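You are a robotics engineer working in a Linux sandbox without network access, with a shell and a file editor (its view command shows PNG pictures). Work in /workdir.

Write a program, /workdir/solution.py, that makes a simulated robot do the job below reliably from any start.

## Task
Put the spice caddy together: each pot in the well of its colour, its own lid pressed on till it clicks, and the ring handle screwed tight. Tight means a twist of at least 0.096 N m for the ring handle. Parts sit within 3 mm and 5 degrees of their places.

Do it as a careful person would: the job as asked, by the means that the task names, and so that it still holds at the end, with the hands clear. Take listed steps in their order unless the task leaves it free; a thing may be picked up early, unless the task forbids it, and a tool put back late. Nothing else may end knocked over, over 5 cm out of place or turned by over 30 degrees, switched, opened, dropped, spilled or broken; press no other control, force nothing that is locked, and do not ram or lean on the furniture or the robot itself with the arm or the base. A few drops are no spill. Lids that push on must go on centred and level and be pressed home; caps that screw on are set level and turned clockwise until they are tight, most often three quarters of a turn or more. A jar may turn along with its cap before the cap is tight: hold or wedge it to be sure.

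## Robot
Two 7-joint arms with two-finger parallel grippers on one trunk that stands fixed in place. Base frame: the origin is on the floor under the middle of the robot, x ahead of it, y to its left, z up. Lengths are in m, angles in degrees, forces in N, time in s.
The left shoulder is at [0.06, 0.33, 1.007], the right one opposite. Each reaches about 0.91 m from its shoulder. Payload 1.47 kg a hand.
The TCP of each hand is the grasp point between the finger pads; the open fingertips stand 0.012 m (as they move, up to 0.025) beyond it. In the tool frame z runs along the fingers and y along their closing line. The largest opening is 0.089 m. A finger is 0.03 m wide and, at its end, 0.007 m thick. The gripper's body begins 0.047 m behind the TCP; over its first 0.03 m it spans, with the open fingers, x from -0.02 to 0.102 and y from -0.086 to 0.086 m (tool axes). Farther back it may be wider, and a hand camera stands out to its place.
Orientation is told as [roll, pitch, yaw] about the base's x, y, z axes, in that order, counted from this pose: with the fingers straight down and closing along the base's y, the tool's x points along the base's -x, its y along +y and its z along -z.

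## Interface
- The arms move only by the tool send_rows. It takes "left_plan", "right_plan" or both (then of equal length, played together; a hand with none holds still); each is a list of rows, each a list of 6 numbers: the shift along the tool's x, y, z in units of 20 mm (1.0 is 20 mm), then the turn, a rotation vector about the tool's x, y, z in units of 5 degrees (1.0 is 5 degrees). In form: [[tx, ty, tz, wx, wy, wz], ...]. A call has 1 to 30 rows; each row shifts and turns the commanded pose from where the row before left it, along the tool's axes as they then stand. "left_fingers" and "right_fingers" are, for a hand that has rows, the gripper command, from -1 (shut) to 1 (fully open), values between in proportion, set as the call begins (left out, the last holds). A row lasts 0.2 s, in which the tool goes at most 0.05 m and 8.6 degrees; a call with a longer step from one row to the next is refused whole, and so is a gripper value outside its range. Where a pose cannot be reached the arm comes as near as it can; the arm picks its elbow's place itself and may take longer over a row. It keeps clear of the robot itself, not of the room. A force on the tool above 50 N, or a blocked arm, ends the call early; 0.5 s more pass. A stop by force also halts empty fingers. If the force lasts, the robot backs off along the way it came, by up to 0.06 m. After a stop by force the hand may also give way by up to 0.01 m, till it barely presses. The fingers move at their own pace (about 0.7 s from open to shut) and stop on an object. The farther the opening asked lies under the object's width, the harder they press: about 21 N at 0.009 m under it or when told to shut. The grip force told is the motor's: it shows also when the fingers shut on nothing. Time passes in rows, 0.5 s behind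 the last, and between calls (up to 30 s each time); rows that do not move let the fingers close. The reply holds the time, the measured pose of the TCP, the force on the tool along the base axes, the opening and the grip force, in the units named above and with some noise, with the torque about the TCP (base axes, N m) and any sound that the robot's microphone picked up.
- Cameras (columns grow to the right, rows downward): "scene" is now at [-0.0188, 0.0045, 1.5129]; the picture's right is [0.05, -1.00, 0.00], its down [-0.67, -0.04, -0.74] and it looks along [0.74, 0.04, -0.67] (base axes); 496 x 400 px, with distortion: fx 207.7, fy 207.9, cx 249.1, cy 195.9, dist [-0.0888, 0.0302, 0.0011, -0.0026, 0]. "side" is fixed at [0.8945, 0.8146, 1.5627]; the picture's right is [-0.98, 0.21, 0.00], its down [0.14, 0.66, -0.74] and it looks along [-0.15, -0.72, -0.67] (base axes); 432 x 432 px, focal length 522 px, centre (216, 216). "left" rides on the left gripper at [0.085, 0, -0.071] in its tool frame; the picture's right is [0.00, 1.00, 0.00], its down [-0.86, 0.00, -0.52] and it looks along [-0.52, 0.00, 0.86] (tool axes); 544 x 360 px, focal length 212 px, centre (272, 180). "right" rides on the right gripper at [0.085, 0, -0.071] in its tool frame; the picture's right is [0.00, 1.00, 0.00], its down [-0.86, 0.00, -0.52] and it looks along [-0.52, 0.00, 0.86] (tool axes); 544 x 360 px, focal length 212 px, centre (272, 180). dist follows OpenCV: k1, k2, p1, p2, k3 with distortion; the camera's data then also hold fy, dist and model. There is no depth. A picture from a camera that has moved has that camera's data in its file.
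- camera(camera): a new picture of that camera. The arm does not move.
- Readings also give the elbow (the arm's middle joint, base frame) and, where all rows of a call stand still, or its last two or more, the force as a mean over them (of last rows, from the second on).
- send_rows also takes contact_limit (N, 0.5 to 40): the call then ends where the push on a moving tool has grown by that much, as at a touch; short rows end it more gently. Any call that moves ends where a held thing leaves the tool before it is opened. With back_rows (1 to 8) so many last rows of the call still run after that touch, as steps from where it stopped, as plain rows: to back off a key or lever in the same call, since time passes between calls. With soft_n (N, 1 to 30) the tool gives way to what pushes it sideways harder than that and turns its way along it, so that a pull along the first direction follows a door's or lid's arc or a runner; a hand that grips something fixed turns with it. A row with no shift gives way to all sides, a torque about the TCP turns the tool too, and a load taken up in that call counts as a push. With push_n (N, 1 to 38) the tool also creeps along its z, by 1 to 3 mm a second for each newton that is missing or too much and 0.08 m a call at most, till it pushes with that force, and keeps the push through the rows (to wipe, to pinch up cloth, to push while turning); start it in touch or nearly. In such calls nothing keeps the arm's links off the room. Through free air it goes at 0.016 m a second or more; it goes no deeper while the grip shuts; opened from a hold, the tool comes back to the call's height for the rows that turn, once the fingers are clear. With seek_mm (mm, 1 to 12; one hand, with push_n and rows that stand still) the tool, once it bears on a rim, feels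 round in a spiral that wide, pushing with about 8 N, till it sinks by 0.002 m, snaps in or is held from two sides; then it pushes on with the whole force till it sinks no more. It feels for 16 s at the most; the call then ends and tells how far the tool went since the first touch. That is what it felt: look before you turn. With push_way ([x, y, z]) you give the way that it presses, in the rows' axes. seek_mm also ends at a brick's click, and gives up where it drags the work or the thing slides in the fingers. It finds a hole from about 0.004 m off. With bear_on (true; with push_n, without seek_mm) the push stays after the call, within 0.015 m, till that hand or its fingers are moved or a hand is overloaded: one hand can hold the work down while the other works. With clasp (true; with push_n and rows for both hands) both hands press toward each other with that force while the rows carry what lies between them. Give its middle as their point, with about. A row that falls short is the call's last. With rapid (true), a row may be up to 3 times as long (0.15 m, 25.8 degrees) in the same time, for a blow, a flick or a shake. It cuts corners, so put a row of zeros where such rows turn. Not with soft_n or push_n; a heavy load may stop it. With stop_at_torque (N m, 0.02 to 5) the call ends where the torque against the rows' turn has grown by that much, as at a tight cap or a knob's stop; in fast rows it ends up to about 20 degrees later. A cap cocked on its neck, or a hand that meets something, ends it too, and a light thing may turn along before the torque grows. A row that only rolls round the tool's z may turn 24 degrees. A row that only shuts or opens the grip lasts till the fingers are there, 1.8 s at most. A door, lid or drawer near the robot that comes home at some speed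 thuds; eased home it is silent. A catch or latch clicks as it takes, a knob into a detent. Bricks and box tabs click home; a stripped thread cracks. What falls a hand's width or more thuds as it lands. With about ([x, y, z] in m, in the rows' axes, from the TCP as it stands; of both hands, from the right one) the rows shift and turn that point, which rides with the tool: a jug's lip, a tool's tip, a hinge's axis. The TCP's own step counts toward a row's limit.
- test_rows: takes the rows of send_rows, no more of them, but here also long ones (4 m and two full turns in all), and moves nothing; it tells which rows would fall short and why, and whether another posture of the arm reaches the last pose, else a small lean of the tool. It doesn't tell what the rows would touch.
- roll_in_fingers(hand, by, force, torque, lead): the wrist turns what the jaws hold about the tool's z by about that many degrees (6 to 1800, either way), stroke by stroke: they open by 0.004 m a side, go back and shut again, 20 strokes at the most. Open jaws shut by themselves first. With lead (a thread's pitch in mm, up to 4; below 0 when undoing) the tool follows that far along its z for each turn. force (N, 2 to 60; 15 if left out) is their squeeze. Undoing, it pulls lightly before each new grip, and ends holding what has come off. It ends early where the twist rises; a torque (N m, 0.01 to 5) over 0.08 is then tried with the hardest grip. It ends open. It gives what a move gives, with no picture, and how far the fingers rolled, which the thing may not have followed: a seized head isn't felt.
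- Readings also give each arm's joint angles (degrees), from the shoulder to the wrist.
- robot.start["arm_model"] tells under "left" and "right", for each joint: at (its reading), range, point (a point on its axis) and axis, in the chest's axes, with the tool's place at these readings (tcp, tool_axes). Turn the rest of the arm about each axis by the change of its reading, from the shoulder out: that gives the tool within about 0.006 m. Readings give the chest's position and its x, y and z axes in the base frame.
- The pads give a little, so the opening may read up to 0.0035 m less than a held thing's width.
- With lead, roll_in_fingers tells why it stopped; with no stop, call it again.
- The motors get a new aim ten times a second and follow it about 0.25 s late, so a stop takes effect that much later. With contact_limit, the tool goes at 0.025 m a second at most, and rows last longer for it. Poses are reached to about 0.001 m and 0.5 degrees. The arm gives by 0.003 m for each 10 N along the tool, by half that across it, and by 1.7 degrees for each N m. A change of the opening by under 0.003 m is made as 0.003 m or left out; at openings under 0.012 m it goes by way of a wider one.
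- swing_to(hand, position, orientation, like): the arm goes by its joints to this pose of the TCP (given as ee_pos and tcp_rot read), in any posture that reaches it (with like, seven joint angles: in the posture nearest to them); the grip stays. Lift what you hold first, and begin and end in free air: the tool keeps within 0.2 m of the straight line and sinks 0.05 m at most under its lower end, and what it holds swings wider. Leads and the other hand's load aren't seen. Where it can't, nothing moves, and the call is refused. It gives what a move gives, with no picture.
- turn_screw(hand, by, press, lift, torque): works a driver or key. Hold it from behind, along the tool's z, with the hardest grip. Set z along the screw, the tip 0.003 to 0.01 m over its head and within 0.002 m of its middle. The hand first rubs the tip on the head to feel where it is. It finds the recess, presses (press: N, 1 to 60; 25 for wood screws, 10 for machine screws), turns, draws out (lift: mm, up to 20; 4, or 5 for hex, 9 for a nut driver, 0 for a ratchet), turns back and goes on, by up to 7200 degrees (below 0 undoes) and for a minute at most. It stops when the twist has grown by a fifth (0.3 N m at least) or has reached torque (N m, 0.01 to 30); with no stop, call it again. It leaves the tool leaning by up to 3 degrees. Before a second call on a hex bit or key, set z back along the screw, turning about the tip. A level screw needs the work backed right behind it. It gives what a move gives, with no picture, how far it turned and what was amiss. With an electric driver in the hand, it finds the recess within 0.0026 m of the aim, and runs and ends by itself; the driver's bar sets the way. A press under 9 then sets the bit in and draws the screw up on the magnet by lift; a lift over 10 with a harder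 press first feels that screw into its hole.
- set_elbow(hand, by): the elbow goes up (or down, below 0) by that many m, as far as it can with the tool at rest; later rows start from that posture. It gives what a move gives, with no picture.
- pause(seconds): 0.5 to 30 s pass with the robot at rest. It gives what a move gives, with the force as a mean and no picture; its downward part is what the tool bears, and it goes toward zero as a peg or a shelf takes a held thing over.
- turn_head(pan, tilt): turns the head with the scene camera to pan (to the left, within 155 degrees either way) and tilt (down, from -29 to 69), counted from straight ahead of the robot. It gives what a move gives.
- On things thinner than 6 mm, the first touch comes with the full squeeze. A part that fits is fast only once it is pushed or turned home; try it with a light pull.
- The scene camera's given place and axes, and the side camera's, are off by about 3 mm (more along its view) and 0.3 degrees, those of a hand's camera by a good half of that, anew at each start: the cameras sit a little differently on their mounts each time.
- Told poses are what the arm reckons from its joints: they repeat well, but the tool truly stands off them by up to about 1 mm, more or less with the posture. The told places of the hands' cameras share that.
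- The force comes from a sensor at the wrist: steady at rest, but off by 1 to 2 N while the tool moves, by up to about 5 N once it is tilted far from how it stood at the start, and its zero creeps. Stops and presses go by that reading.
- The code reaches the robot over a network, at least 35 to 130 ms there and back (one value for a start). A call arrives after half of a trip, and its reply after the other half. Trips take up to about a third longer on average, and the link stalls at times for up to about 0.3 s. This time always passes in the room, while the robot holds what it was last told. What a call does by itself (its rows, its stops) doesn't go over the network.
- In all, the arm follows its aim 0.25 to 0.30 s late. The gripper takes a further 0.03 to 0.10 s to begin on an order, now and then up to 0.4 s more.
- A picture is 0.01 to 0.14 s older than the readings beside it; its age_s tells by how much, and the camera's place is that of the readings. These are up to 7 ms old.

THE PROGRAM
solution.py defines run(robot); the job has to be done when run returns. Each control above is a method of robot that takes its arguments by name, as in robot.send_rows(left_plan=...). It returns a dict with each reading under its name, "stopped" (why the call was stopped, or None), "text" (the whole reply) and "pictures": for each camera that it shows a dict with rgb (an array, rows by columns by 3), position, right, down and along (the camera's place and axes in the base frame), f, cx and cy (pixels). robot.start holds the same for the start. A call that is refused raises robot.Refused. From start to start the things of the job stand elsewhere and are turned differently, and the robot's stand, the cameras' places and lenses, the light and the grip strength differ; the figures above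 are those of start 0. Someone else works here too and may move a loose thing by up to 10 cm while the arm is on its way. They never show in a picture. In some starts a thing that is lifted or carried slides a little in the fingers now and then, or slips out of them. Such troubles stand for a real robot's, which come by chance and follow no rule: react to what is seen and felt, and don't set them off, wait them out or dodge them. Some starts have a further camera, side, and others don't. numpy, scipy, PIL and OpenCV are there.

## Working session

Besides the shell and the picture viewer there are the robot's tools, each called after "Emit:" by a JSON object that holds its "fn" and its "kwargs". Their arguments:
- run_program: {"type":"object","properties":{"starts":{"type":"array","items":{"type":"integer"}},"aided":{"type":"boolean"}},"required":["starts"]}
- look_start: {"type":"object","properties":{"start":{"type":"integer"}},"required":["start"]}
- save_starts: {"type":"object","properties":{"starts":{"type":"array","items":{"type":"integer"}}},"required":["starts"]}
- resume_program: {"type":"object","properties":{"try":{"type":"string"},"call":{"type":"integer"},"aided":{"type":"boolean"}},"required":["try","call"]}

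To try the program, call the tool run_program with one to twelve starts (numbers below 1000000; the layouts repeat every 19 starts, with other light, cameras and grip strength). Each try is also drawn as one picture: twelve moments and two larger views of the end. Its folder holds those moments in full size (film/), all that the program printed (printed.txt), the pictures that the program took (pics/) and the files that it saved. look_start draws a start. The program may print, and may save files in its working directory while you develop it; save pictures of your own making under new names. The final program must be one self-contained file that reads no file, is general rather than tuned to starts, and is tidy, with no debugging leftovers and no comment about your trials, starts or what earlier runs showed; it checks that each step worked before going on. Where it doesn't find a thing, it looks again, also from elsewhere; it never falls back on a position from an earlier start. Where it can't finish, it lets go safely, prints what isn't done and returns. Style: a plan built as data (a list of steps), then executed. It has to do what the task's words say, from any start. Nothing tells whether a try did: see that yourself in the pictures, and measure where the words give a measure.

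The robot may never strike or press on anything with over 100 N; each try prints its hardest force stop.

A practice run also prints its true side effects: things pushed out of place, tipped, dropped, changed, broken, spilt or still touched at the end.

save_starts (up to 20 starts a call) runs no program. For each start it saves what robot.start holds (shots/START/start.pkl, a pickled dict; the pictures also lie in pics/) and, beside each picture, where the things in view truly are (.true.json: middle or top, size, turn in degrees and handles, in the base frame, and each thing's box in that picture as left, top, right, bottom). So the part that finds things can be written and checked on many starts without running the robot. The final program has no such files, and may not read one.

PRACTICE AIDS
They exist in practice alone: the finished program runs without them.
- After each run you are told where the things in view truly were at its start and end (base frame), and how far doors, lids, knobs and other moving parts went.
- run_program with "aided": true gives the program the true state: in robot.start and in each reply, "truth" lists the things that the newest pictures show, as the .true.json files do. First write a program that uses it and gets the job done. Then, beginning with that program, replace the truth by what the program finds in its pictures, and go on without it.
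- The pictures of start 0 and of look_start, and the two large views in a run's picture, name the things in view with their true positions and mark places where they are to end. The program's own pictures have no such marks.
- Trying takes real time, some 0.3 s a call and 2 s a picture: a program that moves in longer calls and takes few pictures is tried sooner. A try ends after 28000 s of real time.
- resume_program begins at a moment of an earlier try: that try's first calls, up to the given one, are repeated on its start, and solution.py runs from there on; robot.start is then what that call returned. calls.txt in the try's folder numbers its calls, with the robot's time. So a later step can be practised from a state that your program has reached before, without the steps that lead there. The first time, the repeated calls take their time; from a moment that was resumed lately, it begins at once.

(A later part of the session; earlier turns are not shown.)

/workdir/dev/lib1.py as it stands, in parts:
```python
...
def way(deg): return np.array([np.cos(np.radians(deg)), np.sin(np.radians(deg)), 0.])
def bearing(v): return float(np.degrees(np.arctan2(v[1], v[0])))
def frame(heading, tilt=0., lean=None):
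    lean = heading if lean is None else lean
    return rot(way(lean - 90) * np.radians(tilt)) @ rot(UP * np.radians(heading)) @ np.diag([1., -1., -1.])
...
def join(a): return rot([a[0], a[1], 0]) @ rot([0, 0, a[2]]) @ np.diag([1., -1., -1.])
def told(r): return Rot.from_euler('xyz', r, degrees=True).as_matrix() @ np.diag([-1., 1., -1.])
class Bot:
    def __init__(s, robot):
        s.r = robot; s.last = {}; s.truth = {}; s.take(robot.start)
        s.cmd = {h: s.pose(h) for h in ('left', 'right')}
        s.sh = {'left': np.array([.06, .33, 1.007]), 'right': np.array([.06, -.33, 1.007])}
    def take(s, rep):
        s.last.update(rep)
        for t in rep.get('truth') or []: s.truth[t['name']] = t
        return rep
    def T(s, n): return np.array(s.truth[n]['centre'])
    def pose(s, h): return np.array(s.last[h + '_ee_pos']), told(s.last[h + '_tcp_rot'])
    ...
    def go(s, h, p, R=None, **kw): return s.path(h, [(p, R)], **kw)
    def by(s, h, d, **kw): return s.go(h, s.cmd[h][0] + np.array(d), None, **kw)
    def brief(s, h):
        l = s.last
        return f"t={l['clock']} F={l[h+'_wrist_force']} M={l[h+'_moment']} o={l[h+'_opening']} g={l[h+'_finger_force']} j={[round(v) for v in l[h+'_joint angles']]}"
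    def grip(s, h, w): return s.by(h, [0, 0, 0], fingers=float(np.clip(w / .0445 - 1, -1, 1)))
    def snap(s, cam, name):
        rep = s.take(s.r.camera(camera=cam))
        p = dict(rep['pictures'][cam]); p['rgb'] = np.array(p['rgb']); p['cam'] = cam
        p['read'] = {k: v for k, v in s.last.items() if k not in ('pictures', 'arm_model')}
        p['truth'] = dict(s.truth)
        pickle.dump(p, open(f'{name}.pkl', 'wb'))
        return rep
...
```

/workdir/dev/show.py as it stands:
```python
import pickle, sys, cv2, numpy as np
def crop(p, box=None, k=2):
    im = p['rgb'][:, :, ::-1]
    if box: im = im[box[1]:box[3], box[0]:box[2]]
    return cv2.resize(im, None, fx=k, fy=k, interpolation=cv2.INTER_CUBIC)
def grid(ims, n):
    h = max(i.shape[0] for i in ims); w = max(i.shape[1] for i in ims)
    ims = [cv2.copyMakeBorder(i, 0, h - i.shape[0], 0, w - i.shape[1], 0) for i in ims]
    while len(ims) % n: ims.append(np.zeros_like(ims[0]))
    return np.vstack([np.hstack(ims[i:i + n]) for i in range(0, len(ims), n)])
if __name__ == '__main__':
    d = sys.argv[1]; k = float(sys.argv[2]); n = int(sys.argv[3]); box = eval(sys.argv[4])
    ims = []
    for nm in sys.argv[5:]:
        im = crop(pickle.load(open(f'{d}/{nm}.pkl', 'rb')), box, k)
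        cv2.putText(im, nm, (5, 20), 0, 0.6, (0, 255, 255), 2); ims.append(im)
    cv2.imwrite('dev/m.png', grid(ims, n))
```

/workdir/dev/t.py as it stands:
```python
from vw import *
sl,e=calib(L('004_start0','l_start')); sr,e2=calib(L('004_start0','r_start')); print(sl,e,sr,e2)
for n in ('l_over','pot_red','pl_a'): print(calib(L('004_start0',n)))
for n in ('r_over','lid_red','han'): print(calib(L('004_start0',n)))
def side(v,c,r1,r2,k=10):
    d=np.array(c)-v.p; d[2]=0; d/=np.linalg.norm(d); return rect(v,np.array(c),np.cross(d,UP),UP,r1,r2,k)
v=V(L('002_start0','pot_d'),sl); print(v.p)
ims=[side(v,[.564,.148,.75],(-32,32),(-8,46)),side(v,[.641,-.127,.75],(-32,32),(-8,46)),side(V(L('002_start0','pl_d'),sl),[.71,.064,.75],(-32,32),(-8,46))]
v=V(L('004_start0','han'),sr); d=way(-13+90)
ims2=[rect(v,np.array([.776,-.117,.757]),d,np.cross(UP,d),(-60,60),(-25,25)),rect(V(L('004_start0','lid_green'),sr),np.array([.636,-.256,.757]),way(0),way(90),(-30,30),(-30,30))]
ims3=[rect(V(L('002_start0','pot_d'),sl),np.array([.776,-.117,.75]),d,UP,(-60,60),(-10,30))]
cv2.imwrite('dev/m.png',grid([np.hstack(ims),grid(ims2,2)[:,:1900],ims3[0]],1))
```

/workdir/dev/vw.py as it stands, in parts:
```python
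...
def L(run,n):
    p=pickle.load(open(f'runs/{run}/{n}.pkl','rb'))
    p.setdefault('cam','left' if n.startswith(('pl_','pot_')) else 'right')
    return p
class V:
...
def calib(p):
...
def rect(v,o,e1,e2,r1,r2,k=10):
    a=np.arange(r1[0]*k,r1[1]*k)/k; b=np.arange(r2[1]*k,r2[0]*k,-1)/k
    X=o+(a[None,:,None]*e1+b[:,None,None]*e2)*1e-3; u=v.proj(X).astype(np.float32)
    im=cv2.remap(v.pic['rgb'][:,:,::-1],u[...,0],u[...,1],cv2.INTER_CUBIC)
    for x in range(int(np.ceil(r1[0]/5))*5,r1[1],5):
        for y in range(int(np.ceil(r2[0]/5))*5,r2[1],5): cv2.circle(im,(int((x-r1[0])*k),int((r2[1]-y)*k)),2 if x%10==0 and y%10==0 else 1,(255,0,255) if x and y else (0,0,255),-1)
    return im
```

View /workdir/dev/m.png

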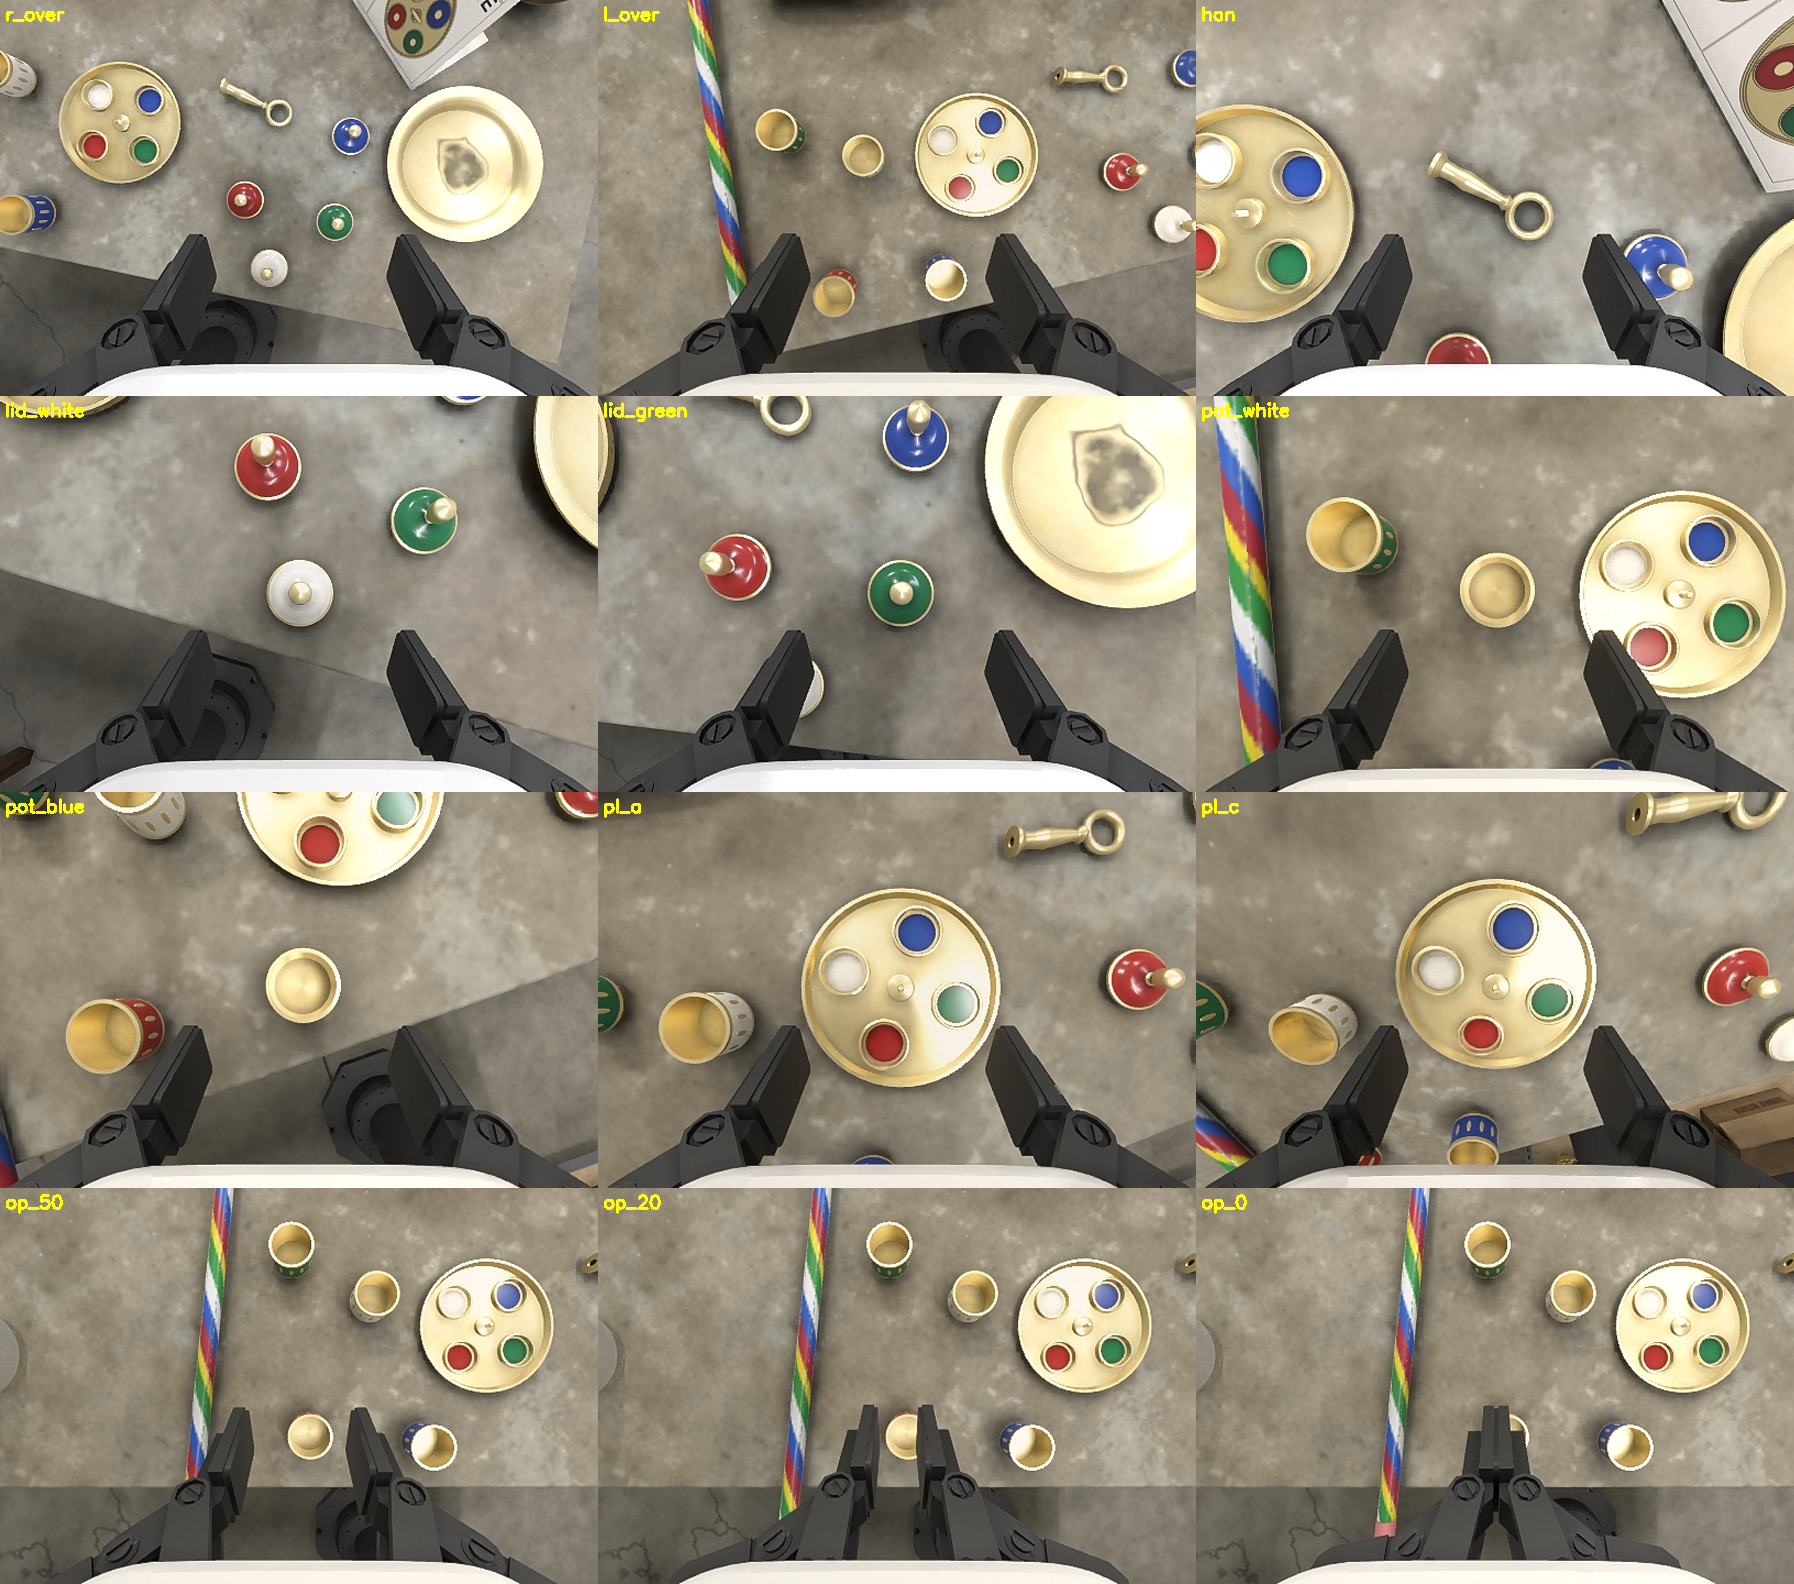

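```bash
cd /workdir; python3 dev/t.py
```

```text
[-0.0032 -0.0001  0.0005] 0.19892787739730194 [-0.001  -0.0009 -0.0025] 0.046995576257066685
(array([-0.0027, -0.0009,  0.0011]), np.float64(0.1474764823123666))
(array([-0.0026, -0.0013,  0.0009]), np.float64(0.19184851379994527))
(array([-0.0034, -0.0009,  0.0012]), np.float64(0.14569561432215686))
(array([-0.0001, -0.0015, -0.0023]), np.float64(0.14038217155757166))
(array([ 0.0001, -0.0013, -0.0022]), np.float64(0.1309361388402399))
(array([-0.0002, -0.0012, -0.002 ]), np.float64(0.10432044302581765))
[0.3873 0.1484 0.7668]
```

View /workdir/dev/m.png

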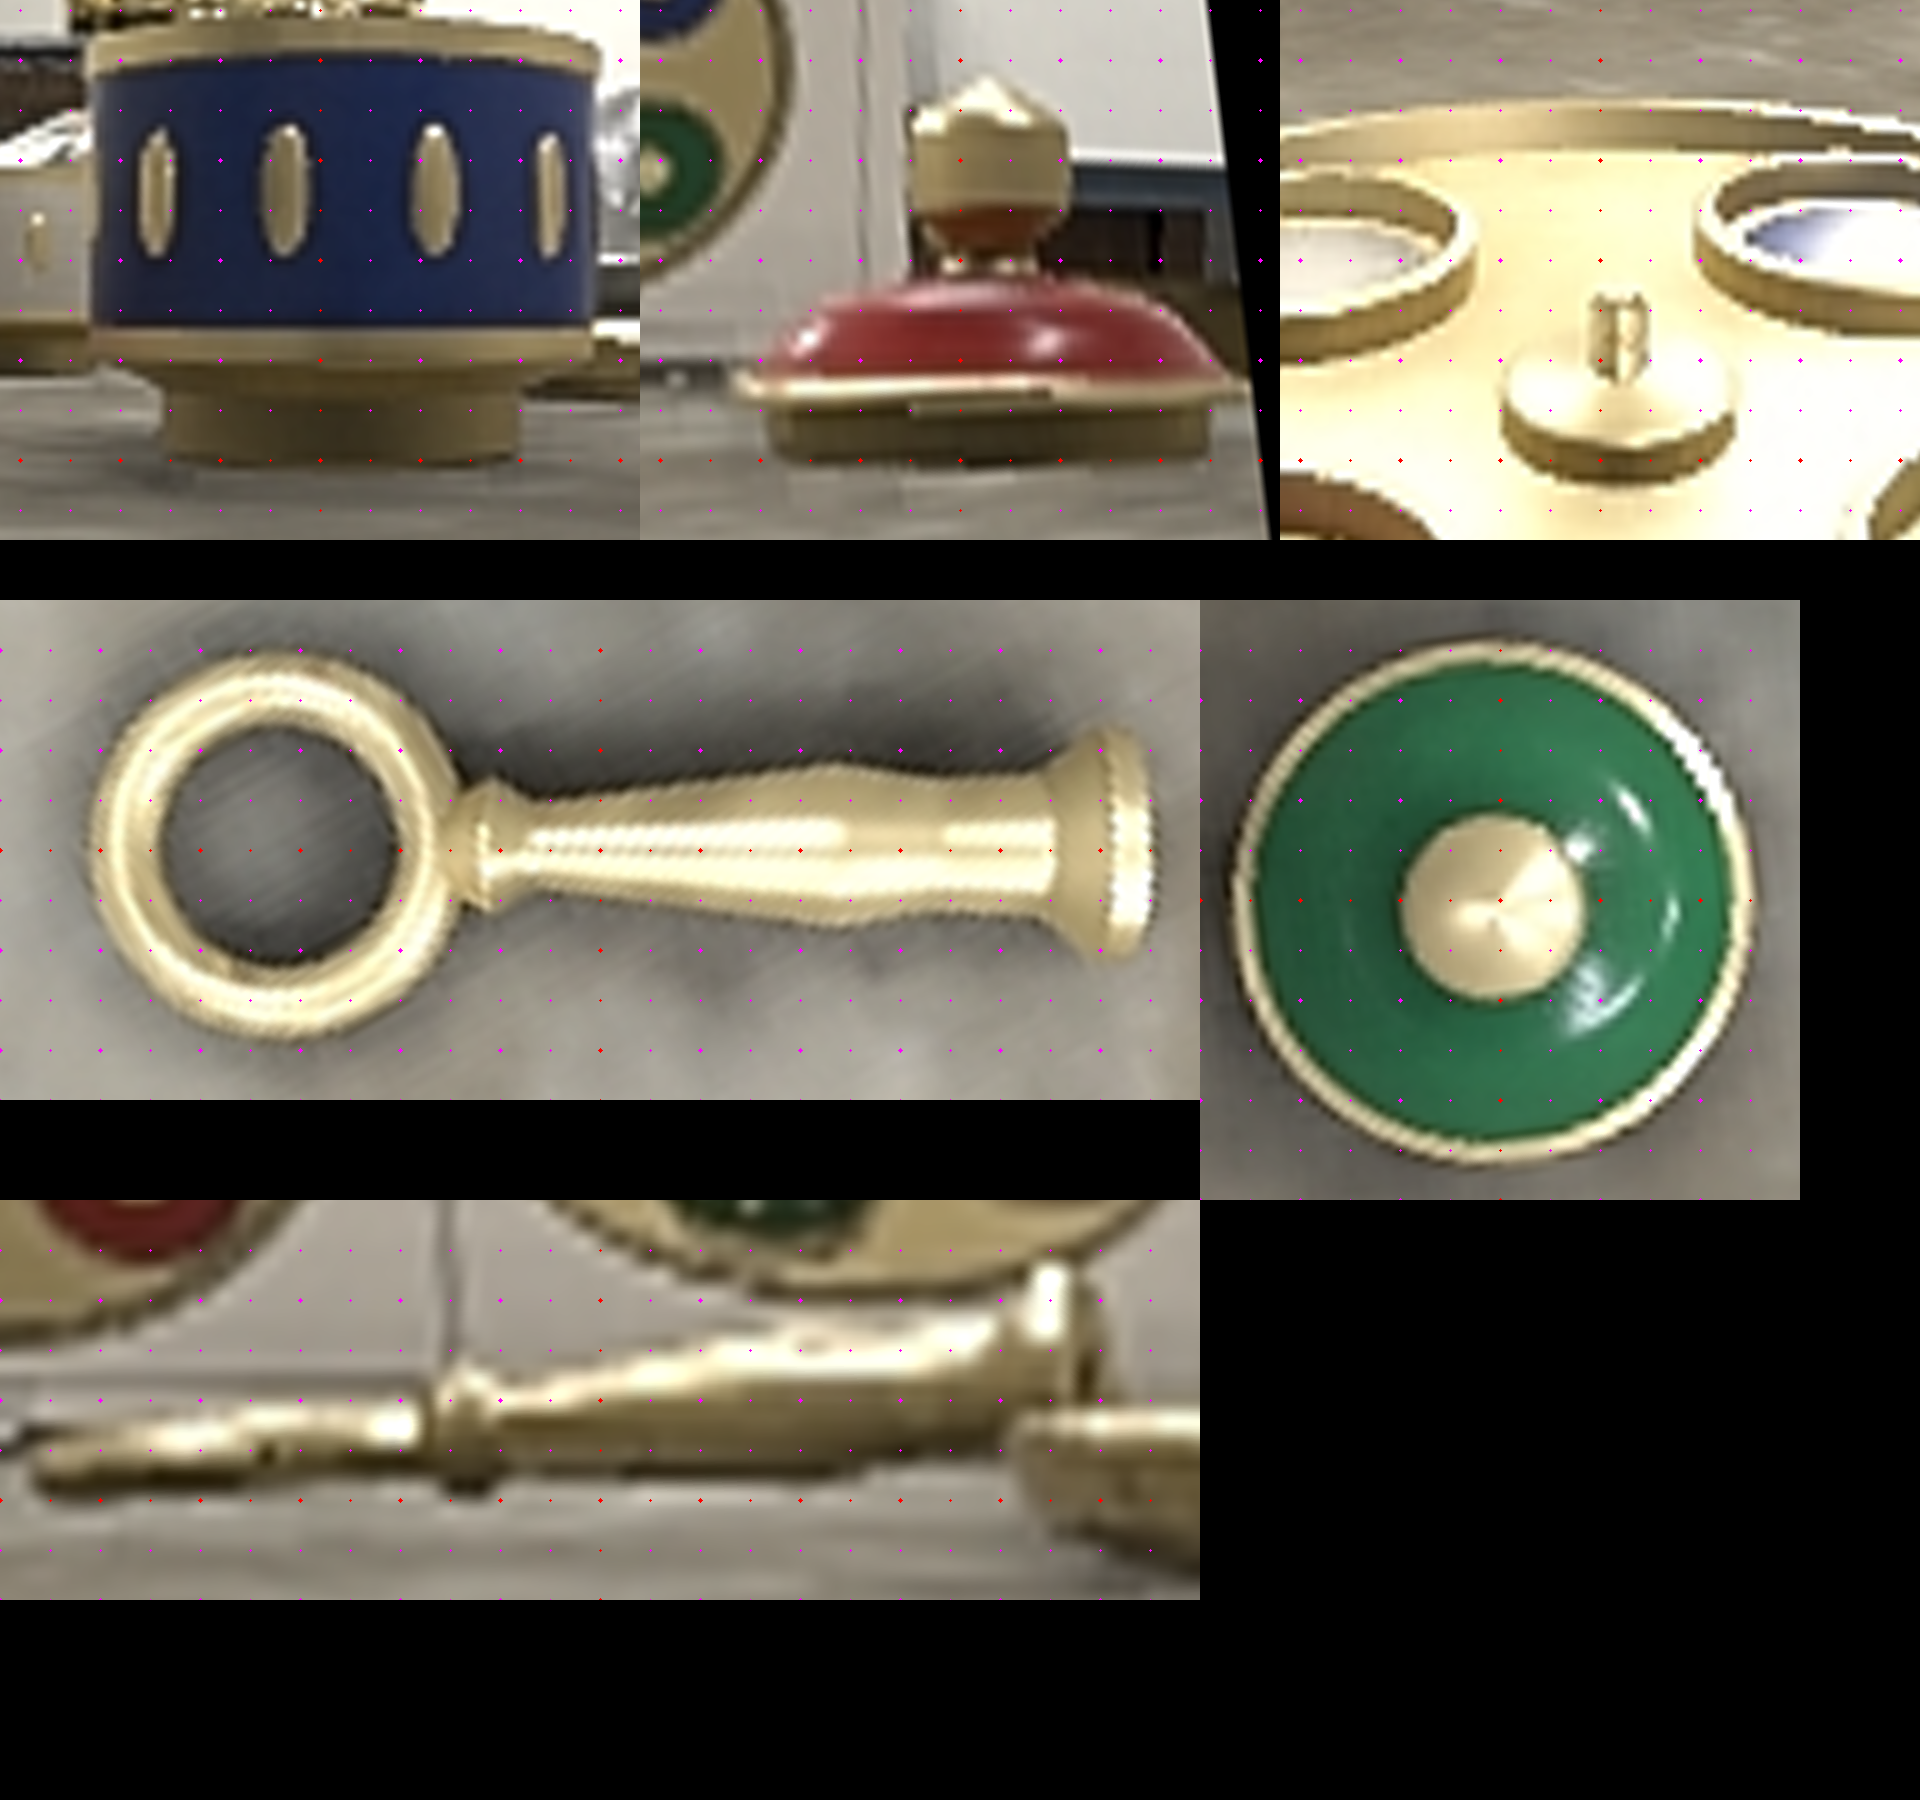

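```bash
cd /workdir; cat > dev/t.py <<'E'
from vw import *
# fingertip extension from the topmost dark row near the tip
for run in ('004_start0','004_start3'):
  p0=L(run,'l_over'); sh,_=calib(p0); v=V(p0,sh); mount=v.R.T@(v.p-v.t); A=v.A@v.R
  for n in ('l_over','op_75','op_60','op_50','op_35','op_20','op_12','op_0'):
    p=L(run,n); o=p['read']['left_opening']; g=p['rgb'].astype(np.float32).mean(2); out=[]
    for s in (-1,1):
        ex=np.arange(-.004,.02,.0001)
        X=np.array([[.01134,s*(o/2+.0045),.01441+e] for e in ex]); q=(X-mount)@A.T; u=212.1*q[:,:2]/q[:,2:]+[271.5,179.5]
        l=np.log(20+map_coordinates(gaussian_filter(g,.6),[u[:,1],u[:,0]],order=1)); d=gaussian_filter(np.gradient(l),4); out.append(ex[d.argmax()]*1e3)
    print(run,n,o,np.round(out,1))
E
python3 dev/t.py
python3 - <<'E'
import re
s=open('/workdir/dev/lib1.py').read()
s=s.replace("class Bot:","_log = open('log.txt', 'w')\ndef print(*a): _log.write(' '.join(map(str, a)) + '\\n'); _log.flush()\nclass Bot:")
s+='''    def home(s, h):
        sg = 1 if h == 'left' else -1
        p = s.cmd[h][0].copy(); p[2] = max(p[2], 1.06); s.go(h, p)
        R = frame(0, 31); e = Rot.from_matrix(R @ np.diag([-1., 1., -1.])).as_euler('xyz', degrees=True)
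        rep = s.take(s.r.swing_to(hand=h, position=[.5, sg * .36, 1.05], orientation=[float(x) for x in e], like=[3. * sg, -25, 0, 135, 0, 40, 0]))
        s.cmd[h] = (np.array([.5, sg * .36, 1.05]), R)
        print('home', h, s.pose(h)[0], s.last[h + '_tcp_rot'], e, s.brief(h), rep['stopped'])
def tip(w): return .012 + np.interp(w, [0, .012, .02, .035, .05, .06, .075, .089], [.0126, .0128, .0126, .0117, .0099, .008, .0045, 0])
'''
open('/workdir/dev/lib1.py','w').write(s)
E
```

```text
004_start0 l_over 0.0887 [0.4 0.2]
004_start0 op_75 0.0749 [5.6 5.5]
004_start0 op_60 0.06 [9.7 9.4]
004_start0 op_50 0.05 [11.7 11.2]
004_start0 op_35 0.0348 [13.4 13. ]
004_start0 op_20 0.0199 [13.9 13.9]
004_start0 op_12 0.012 [13.9 13.8]
004_start0 op_0 0.0 [12.9 12.9]
004_start3 l_over 0.0888 [-0.  17.5]
004_start3 op_75 0.0747 [5.5 5.2]
004_start3 op_60 0.06 [9.5 9.2]
004_start3 op_50 0.0499 [11.3 11.1]
004_start3 op_35 0.0347 [13.1 13.1]
004_start3 op_20 0.02 [13.6 13.5]
004_start3 op_12 0.012 [13.5 13.4]
004_start3 op_0 0.0 [12.6 12.6]
```

```bash
cd /workdir; cat > dev/t.py <<'E'
from vw import *
sl=np.array([-.0029,-.0008,.001])
ims=[]
for run,n in (('004_start0','pl_a'),('004_start0','pl_b'),('002_start0','pl_c')):
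    v=V(L(run,n),sl); im=rect(v,np.array([.71,.064,.7545]),way(-83),way(7),(-90,90),(-90,90),5); ims.append(im)
    hsv=cv2.cvtColor(im,cv2.COLOR_BGR2HSV)
    for nm,(a,b) in dict(blue=(100,125),green=(60,90),red=(170,181)).items():
        m=((hsv[...,0]>=a)&(hsv[...,0]<b)|((nm=='red')&(hsv[...,0]<5)))&(hsv[...,1]>40)
        m=cv2.morphologyEx(m.astype(np.uint8),cv2.MORPH_OPEN,np.ones((7,7))); y,x=np.nonzero(m); print(n,nm,round(x.mean()/5-90,1),round(90-y.mean()/5,1),round(np.sqrt(len(x)/np.pi)/5,1))
cv2.imwrite('dev/m.png',np.hstack(ims[::2]))
E
python3 dev/t.py
```

```text
pl_a blue 37.0 33.9 15.7
pl_a green 30.9 -34.8 10.4
pl_a red -34.0 -35.9 15.0
pl_b blue 37.0 34.1 15.7
pl_b green 32.8 -34.6 12.2
pl_b red -34.0 -35.9 15.0
pl_c blue 37.1 33.3 15.1
pl_c green 36.4 -37.1 15.4
pl_c red -33.6 -36.6 15.5
```

View /workdir/dev/m.png

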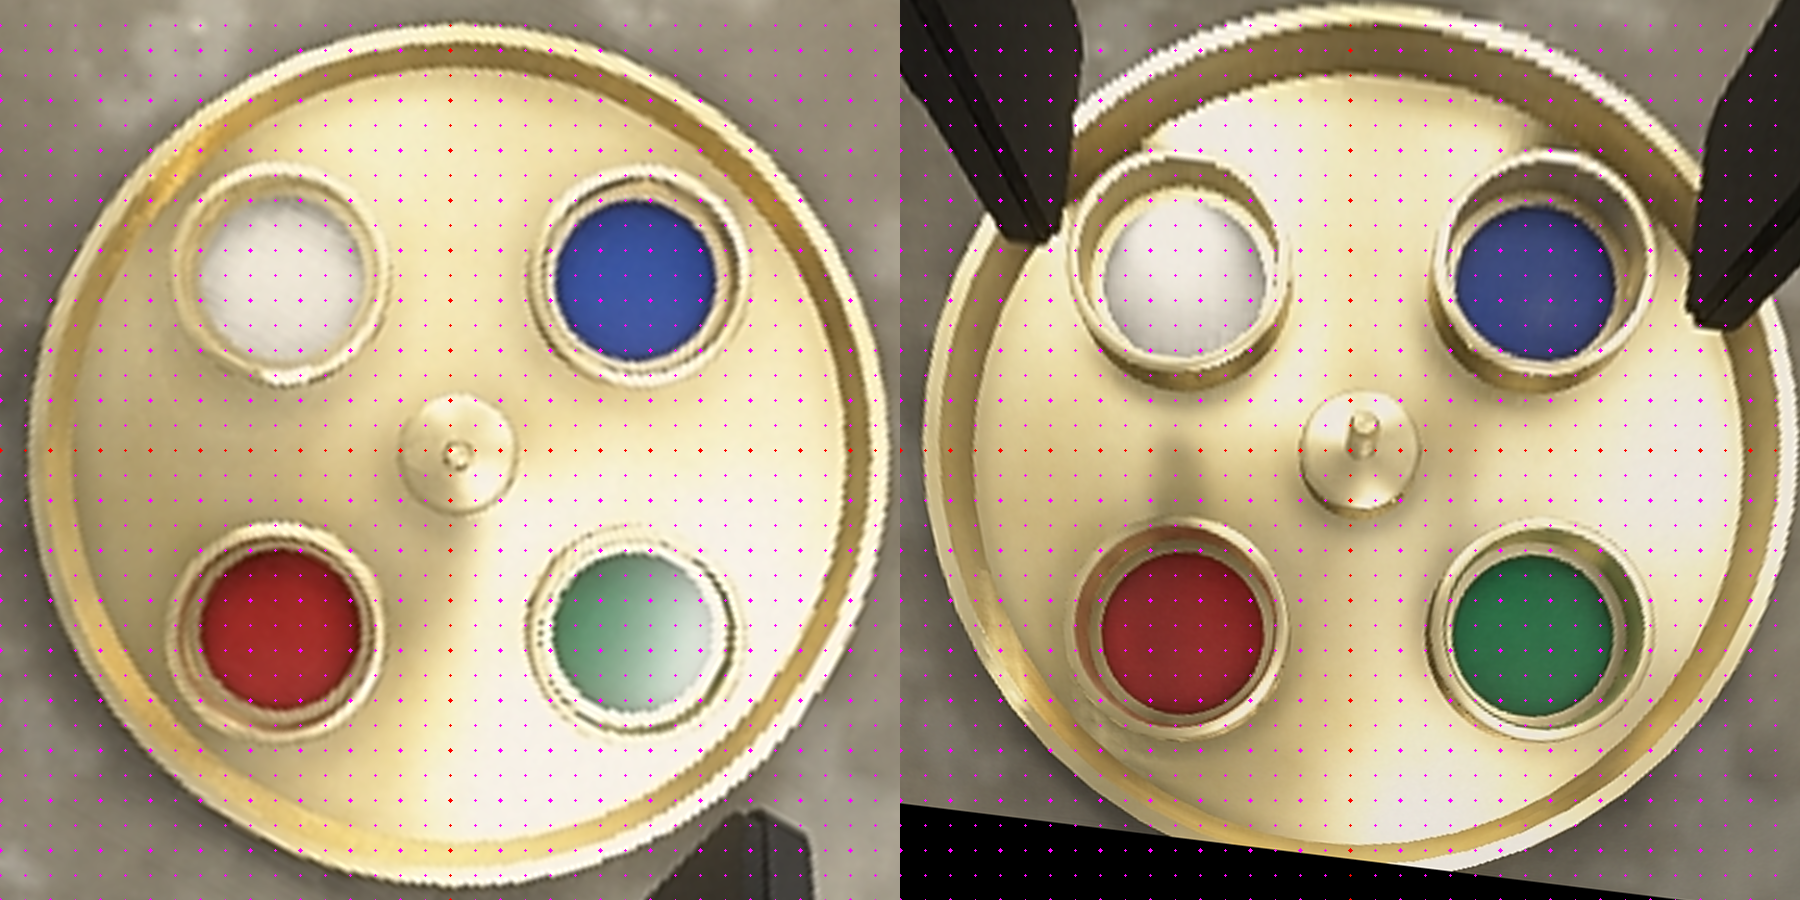

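```bash
cd /workdir; sed -i 's/^def tip(w).*/def tip(w): return np.sqrt(.055**2 - (w \/ 2 - .008)**2) - .0297/' dev/lib1.py
cat > dev/e3.py <<'E'
WELL = dict(blue=45, white=135, red=225, green=315)
def tcp_for(point, R, w, back=.003):
    fwd = R[:, 0] * [1, 1, 0]; fwd /= np.linalg.norm(fwd)
    return point - fwd * back - R @ [-.015, 0, tip(w)]
def flat(p, z): return np.array([p[0], p[1], z])
def run(robot):
    b = Bot(robot)
    b.home('left'); b.home('right')
    b.snap('left', 'l_start'); b.snap('right', 'r_start')
    pl = b.T('caddy plate'); yaw = b.truth['caddy plate']['yaw']
    wells = {c: flat(pl, .754) + .05 * way(yaw + a) for c, a in WELL.items()}
    h = 'left'
    for c in ('blue', 'white', 'green', 'red'):
        print('--- pot', c)
        p = flat(b.T(c + ' spice pot'), .75); R = frame(bearing(p - b.sh[h]), 31)
        g = tcp_for(p + [0, 0, .015], R, .05)
        b.go(h, g + [0, 0, .07], R, fingers=.55); b.snap(h, f'pre_pot_{c}')
        b.go(h, g, R, step=.02); b.grip(h, 0)
        b.by(h, [0, 0, .065], step=.02); b.snap(h, f'held_pot_{c}')
        Q = frame(bearing(wells[c] - b.sh[h]), 31); t = tcp_for(wells[c] + [0, 0, .015], Q, .05)
        b.go(h, t + [0, 0, .06], Q); b.snap(h, f'over_pot_{c}')
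        b.go(h, t + [0, 0, .012], Q); b.snap(h, f'near_pot_{c}')
        b.go(h, t + [0, 0, -.004], Q, step=.002, contact_limit=4)
        print('depth', (b.pose(h)[0] - t) * 1e3)
        b.grip(h, .06); b.by(h, [0, 0, .07]); b.snap(h, f'done_pot_{c}'); print(b.truth[c + ' spice pot'], wells[c])
    b.go(h, [.5, .36, 1.05], frame(0, 31))
    h = 'right'
    for c in ('blue', 'white', 'green', 'red'):
        print('--- lid', c)
        p = flat(b.T(c + ' pot lid'), .75); R = frame(bearing(p - b.sh[h]), 31)
        g = tcp_for(p + [0, 0, .0205], R, .016)
        b.go(h, g + [0, 0, .07], R, fingers=0); b.snap(h, f'pre_lid_{c}')
        b.go(h, g, R, step=.02); b.grip(h, 0)
        b.by(h, [0, 0, .09], step=.02); b.snap(h, f'held_lid_{c}')
        Q = frame(bearing(wells[c] - b.sh[h]), 31); t = tcp_for(flat(b.T(c + ' spice pot'), .754 + .0345 + .0205), Q, .016)
        b.go(h, t + [0, 0, .05], Q); b.snap(h, f'over_lid_{c}')
        b.go(h, t + [0, 0, .012], Q); b.snap(h, f'near_lid_{c}')
        b.go(h, t + [0, 0, -.004], Q, step=.002, contact_limit=3)
        print('depth', (b.pose(h)[0] - t) * 1e3)
        for i in range(8):
            b.by(h, [0, 0, -.0012], still=2); print('depth', (b.pose(h)[0] - t) * 1e3)
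            if b.last[h + '_wrist_force'][2] > 28: break
        b.snap(h, f'pressed_lid_{c}')
        b.go(h, t + [0, 0, .001], Q)
        b.grip(h, .04); b.by(h, [0, 0, .07]); b.snap(h, f'done_lid_{c}'); print(b.truth[c + ' pot lid'], b.truth[c + ' spice pot'])
    b.go(h, [.5, -.36, 1.05], frame(0, 31))
E
cat dev/lib1.py dev/e3.py > solution.py
```

```text
(no output)
```

Emit:
{"fn": "run_program", "kwargs": {"starts": [3], "aided": true}}

```text
start 3: the program ran to its end; ended at 178 s after 160 calls; force stops 0; side effects: none; picture: runs/005_start3/film.png
truly, at the start (base frame, m): caddy plate middle [0.707, 0.072, 0.758], turned -90.0 degrees; red spice pot middle [0.56, 0.287, 0.77], turned -76.0 degrees; green spice pot middle [0.783, 0.273, 0.77], turned -71.0 degrees; blue spice pot middle [0.566, 0.089, 0.77], turned -60.0 degrees; white spice pot middle [0.678, 0.206, 0.77], turned -108.0 degrees; ring handle middle [0.769, -0.13, 0.757], turned -167.0 degrees; red pot lid middle [0.661, -0.113, 0.769], turned 138.0 degrees; green pot lid middle [0.57, -0.134, 0.769], turned -67.0 degrees; blue pot lid middle [0.759, -0.241, 0.769], turned 111.0 degrees; white pot lid middle [0.623, -0.247, 0.769], turned 152.0 degrees
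truly, at the end (base frame, m): caddy plate middle [0.707, 0.072, 0.758], turned -90.0 degrees; red spice pot middle [0.671, 0.108, 0.774], turned -91.0 degrees; green spice pot middle [0.672, 0.037, 0.774], turned -92.0 degrees; blue spice pot middle [0.742, 0.037, 0.774], turned -58.0 degrees; white spice pot middle [0.743, 0.107, 0.774], turned -114.0 degrees; ring handle middle [0.769, -0.13, 0.757], turned -167.0 degrees; red pot lid middle [0.671, 0.108, 0.808], turned 154.0 degrees; green pot lid middle [0.672, 0.037, 0.808], turned -57.0 degrees; blue pot lid middle [0.743, 0.037, 0.808], turned 133.0 degrees; white pot lid middle [0.743, 0.107, 0.808], turned 176.0 degrees; plain brass plate middle [0.75, -0.41, 0.76], turned 0.0 degrees; water jug middle [0.65, 0.7, 0.855], turned -160.0 degrees
```

```bash
cd /workdir; f=runs/005_start3/log.txt; sed -n '1,17p' $f | cut -c1-230; grep -n -A32 -e '--- lid blue' $f | sed 's/j=\[[^]]*\]//' | cut -c1-200; echo; grep -e click -e sound $f | cut -c1-220;  grep -B1 depth $f | grep contact | cut -c1-120
```

```text
go left [0.4181 0.1983 1.06  ] err [-0.6  0.4 -0.5] [-0.  -0.1 -0. ] t=0.8 F=[-0.4, -0.3, -0.1] M=[0.05, -0.05, 0.0] o=0.0888 g=0.0 j=[38, -20, -15, 121, -5, 78, -155]  
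home left [0.4997 0.3603 1.0502] [0.0, 31.1, -179.9] [  0.  31. 180.] t=4.5 F=[0.8, -0.4, 0.1] M=[0.06, 0.11, 0.05] o=0.0888 g=0.1 j=[0, -29, -4, 143, 0, 35, -5] None
go right [ 0.4312 -0.1685  1.06  ] err [ 0.1 -0.4 -0.1] [ 0.  -0.1 -0. ] t=5.4 F=[-0.1, -0.1, 0.1] M=[0.01, -0.01, -0.01] o=0.0888 g=0.0 j=[82, -24, -48, 116, -18, 81, -141]  
home right [ 0.5002 -0.3601  1.0498] [-0.1, 30.9, -180.0] [  0.  31. 180.] t=8.8 F=[0.3, -0.1, -0.4] M=[0.02, 0.02, 0.0] o=0.0888 g=0.1 j=[-1, -29, -3, 142, 2, 36, -6] None
--- pot blue
go left [0.5644 0.0898 0.8621] err [0.5 0.9 0.3] [-0.2 -0.1  0.1] t=11.8 F=[0.4, -0.8, 0.3] M=[0.11, 0.07, 0.05] o=0.0688 g=0.0 j=[16, 13, 7, 134, -11, 2, 9] {'left_fingers': 0.55} 
go left [0.5644 0.0898 0.7921] err [-0.2 -0.3  0.5] [-0.2 -0.1  0.2] t=13.9 F=[0.9, -0.8, 0.2] M=[0.12, 0.11, 0.04] o=0.0688 g=0.0 j=[26, 24, -3, 134, -14, -9, 12]  
go left [0.5644 0.0898 0.7921] err [-0.1 -0.4  0.6] [-0.2 -0.1  0.2] t=15.4 F=[0.9, -0.5, 3.0] M=[0.15, 0.19, 0.04] o=0.0504 g=28.3 j=[26, 24, -3, 134, -14, -9, 12] {'left_fingers': -1.0} 
go left [0.5644 0.0898 0.8571] err [0.  0.1 0.1] [-0.1 -0.1  0.2] t=16.8 F=[1.0, -0.8, -1.5] M=[0.14, 0.15, 0.03] o=0.0504 g=27.4 j=[18, 14, 6, 134, -12, 1, 10]  
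go left [0.7407 0.0374 0.8561] err [ 0.2 -0.5  0.5] [-0.1  0.  -0.2] t=18.4 F=[0.6, -0.6, -1.2] M=[0.1, 0.11, 0.03] o=0.0504 g=27.5 j=[18, 42, 7, 87, -10, 20, 6]  
go left [0.7407 0.0374 0.8081] err [ 0.1 -0.3  0.7] [-0.  -0.1 -0.2] t=19.4 F=[0.7, -0.8, -1.3] M=[0.12, 0.12, 0.04] o=0.0504 g=27.8 j=[18, 48, 5, 87, -11, 14, 7]  
go left [0.7407 0.0374 0.7921] err [ 1.  -0.8  4.6] [-0.1 -0.1 -0.2] t=22.0 F=[1.1, -0.9, 0.4] M=[0.11, 0.1, 0.05] o=0.0504 g=27.9 j=[19, 49, 5, 87, -11, 14, 7] {'contact_limit': 4} ["stopped in row 9 (left hand): the force on the
depth [ 0.9853 -0.75    0.5966]
go left [0.7417 0.0366 0.7967] err [-0.8  0.1 -0.1] [-0.  0.  0.] t=22.9 F=[0.6, -0.8, 0.5] M=[0.13, 0.12, 0.05] o=0.0596 g=0.0 j=[19, 49, 5, 87, -11, 13, 7] {'left_fingers': 0.348314606741573} 
go left [0.7417 0.0366 0.8667] err [-0.8  0.4 -0.3] [0.  0.1 0.1] t=24.0 F=[0.3, -0.7, -0.1] M=[0.09, 0.03, 0.05] o=0.0596 g=0.0 j=[18, 42, 7, 87, -10, 21, 6]  
{'name': 'blue spice pot', 'centre': [0.743, 0.036, 0.774], 'size': [0.051, 0.051, 0.04], 'yaw': -59.0, 'tilt': 0, 'foot_top_z': [0.754, 0.794]} [0.7424 0.0366 0.754 ]
--- pot white
54:--- lid blue
55-go right [ 0.7559 -0.2414  0.8699] err [-0.9  0.9 -0.5] [ 0.3  0.  -0. ] t=73.3 F=[0.2, -0.1, -0.2] M=[0.02, 0.02, 0.0] o=0.0444 g=0.0  {'right_fingers': 0.0} 
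56-go right [ 0.7559 -0.2414  0.7999] err [-0.7  1.2 -1.2] [ 0.3  0.  -0. ] t=75.5 F=[0.0, -0.4, 0.1] M=[0.05, 0.0, 0.02] o=0.0444 g=0.0   
57-go right [ 0.7559 -0.2414  0.7999] err [-0.6  1.1 -1. ] [ 0.2  0.  -0.1] t=76.6 F=[0.0, -0.7, -0.1] M=[0.03, 0.0, 0.01] o=0.0156 g=28.0  {'right_fingers': -1.0} 
58-go right [ 0.7559 -0.2414  0.8899] err [-0.5  1.  -1. ] [0.2 0.1 0.1] t=78.2 F=[0.5, -0.3, -1.3] M=[0.05, 0.03, 0.02] o=0.0156 g=27.3   
59-go right [0.7402 0.0345 0.8884] err [-0.7  0.2 -0.4] [ 0.1 -0.   0.2] t=80.3 F=[0.1, -0.5, -0.5] M=[0.04, 0.03, 0.01] o=0.0156 g=28.0   
60-go right [0.7402 0.0345 0.8504] err [0.1 1.7 3.2] [ 0.3 -0.4  0.2] t=81.1 F=[0.5, 0.2, 0.6] M=[-0.05, 0.11, 0.0] o=0.0156 g=28.0   
61-go right [0.7402 0.0345 0.8344] err [-1.4  0.8  3.6] [0.2 0.1 0.2] t=83.6 F=[0.2, -0.5, 0.5] M=[0.05, 0.01, 0.01] o=0.0156 g=27.8  {'contact_limit': 3} ["stopped in row 9 (right hand): the force on
62-depth [-1.405   0.8018 -0.4119]
63-go right [0.7388 0.0353 0.8368] err [0.  0.  1.2] [ 0.  -0.1 -0. ] t=84.8 F=[0.2, -0.2, 1.9] M=[0.03, 0.03, 0.0] o=0.0156 g=27.7   
64-depth [-1.405   0.8018 -0.4119]
65-go right [0.7388 0.0353 0.8356] err [0.1 0.  2.3] [ 0.  -0.1 -0. ] t=85.9 F=[0.1, -0.4, 3.2] M=[0.02, 0.07, 0.01] o=0.0156 g=28.1   
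66-depth [-1.305   0.8018 -0.5119]
67-go right [0.7388 0.0353 0.8344] err [0.2 0.1 3.5] [ 0.  -0.1 -0. ] t=87.1 F=[-0.6, -0.8, 4.1] M=[0.03, 0.06, 0.0] o=0.0156 g=27.7   
68-depth [-1.205   0.9018 -0.5119]
69-go right [0.7388 0.0353 0.8332] err [0.1 0.  4.7] [ 0.1 -0.3 -0. ] t=88.2 F=[0.4, -0.7, 4.8] M=[0.03, 0.07, 0.01] o=0.0156 g=27.9   
70-depth [-1.305   0.8018 -0.5119]
71-go right [0.7388 0.0353 0.832 ] err [0.4 0.1 5.8] [ 0.2 -0.4 -0. ] t=89.4 F=[-0.5, -1.3, 6.4] M=[0.0, 0.05, 0.01] o=0.0156 g=28.0   
72-depth [-1.005   0.9018 -0.6119]
73-go right [0.7392 0.0354 0.8366] err [0.1 0.1 1.2] [-0. -0.  0.] t=90.5 F=[-0.8, -1.3, 7.5] M=[-0.01, 0.06, 0.0] o=0.0156 g=27.6   
74-depth [-0.905   1.0018 -0.6119]
75-go right [0.7392 0.0354 0.8354] err [0.4 0.1 2.2] [ 0.  -0.2 -0.1] t=91.7 F=[-2.2, -2.4, 9.3] M=[-0.03, 0.07, 0.0] o=0.0156 g=28.0   
76-depth [-0.605   1.0018 -0.8119]
77-go right [0.7392 0.0354 0.8342] err [0.7 0.3 3.4] [ 0.  -0.2  0. ] t=92.8 F=[-2.2, -2.4, 9.5] M=[0.01, 0.06, 0.02] o=0.0156 g=27.6   
78-depth [-0.305   1.2018 -0.8119]
79-go right [0.7402 0.0345 0.8394] err [-0.4  1.1 -1.7] [0.  0.1 0.2] t=93.6 F=[0.4, 0.3, 4.2] M=[0.06, -0.05, 0.0] o=0.0156 g=27.6   
80-go right [0.7402 0.0345 0.8394] err [-0.6  1.  -1.9] [0.  0.1 0.2] t=95.4 F=[0.2, -0.2, -0.2] M=[0.03, 0.01, 0.01] o=0.04 g=0.0  {'right_fingers': -0.10112359550561789} ['heard: snap']
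81-go right [0.7402 0.0345 0.9094] err [-0.6  0.5 -5.8] [-0.5  0.5  0.1] t=96.5 F=[0.5, 0.5, -0.2] M=[-0.05, 0.05, -0.03] o=0.04 g=0.1   
82-{'name': 'blue pot lid', 'centre': [0.742, 0.037, 0.808], 'size': [0.052, 0.052, 0.038], 'yaw': 133.0, 'tilt': 0, 'foot_top_z': [0.789, 0.827]} {'name': 'blue spice pot', 'centre': [0.742, 0.037, 0
83---- lid white
84-go right [ 0.6199 -0.2475  0.8699] err [ 0.8  1.5 -1.1] [ 0.2 -0.2  0.2] t=99.3 F=[0.2, -0.3, -0.5] M=[0.05, -0.01, 0.03] o=0.0439 g=0.1  {'right_fingers': 0.0} 
85-go right [ 0.6199 -0.2475  0.7999] err [ 0.   1.3 -1.6] [ 0.2 -0.2  0.2] t=101.5 F=[0.4, -0.3, -0.1] M=[0.05, 0.05, 0.03] o=0.0439 g=0.1   
86-go right [ 0.6199 -0.2475  0.7999] err [ 0.   1.  -1.7] [ 0.2 -0.2  0. ] t=102.6 F=[0.5, -0.6, -0.5] M=[0.04, 0.01, 0.02] o=0.0161 g=28.0  {'right_fingers': -1.0} 

go left [0.7407 0.0374 0.7921] err [ 1.  -0.8  4.6] [-0.1 -0.1 -0.2] t=22.0 F=[1.1, -0.9, 0.4] M=[0.11, 0.1, 0.05] o=0.0
go left [0.7407 0.1079 0.7921] err [-1.   0.4  4.3] [0.  0.1 0.4] t=35.1 F=[0.3, 0.0, 0.0] M=[0.09, 0.11, 0.02] o=0.0499
go left [0.67   0.0374 0.7921] err [ 0.9 -0.2  4. ] [-0.   0.  -0.1] t=49.9 F=[0.7, -0.8, -0.2] M=[0.14, 0.11, 0.05] o=0
go left [0.67   0.108  0.7921] err [-0.4  0.5  5.1] [ 0.  -0.1  0.2] t=65.4 F=[1.0, -0.7, 0.8] M=[0.1, 0.12, 0.05] o=0.0
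go right [0.7402 0.0345 0.8344] err [-1.4  0.8  3.6] [0.2 0.1 0.2] t=83.6 F=[0.2, -0.5, 0.5] M=[0.05, 0.01, 0.01] o=0.01
go right [0.7403 0.1053 0.8344] err [-0.3 -0.5  2.7] [ 0.3  0.1 -0.1] t=110.0 F=[0.6, -0.2, 0.6] M=[0.08, 0.02, 0.03] o=
go right [0.6693 0.0354 0.8344] err [1.3 0.2 3.7] [ 0.1 -0.4  0.2] t=135.9 F=[0.4, -0.4, 0.5] M=[0.03, 0.04, 0.03] o=0.0
go right [0.6684 0.1062 0.8344] err [ 1.  -0.1  4.5] [-0.   0.2 -0. ] t=160.6 F=[0.5, -0.4, -0.2] M=[0.08, 0.03, 0.04] o
```

```bash
cd /workdir; python3 dev/show.py runs/005_start3 1.5 4 "(122,70,422,320)" pre_pot_white held_pot_white over_pot_white near_pot_white over_pot_red done_pot_red pre_lid_white held_lid_white over_lid_white near_lid_white pressed_lid_red done_lid_red
```

```text
(no output)
```

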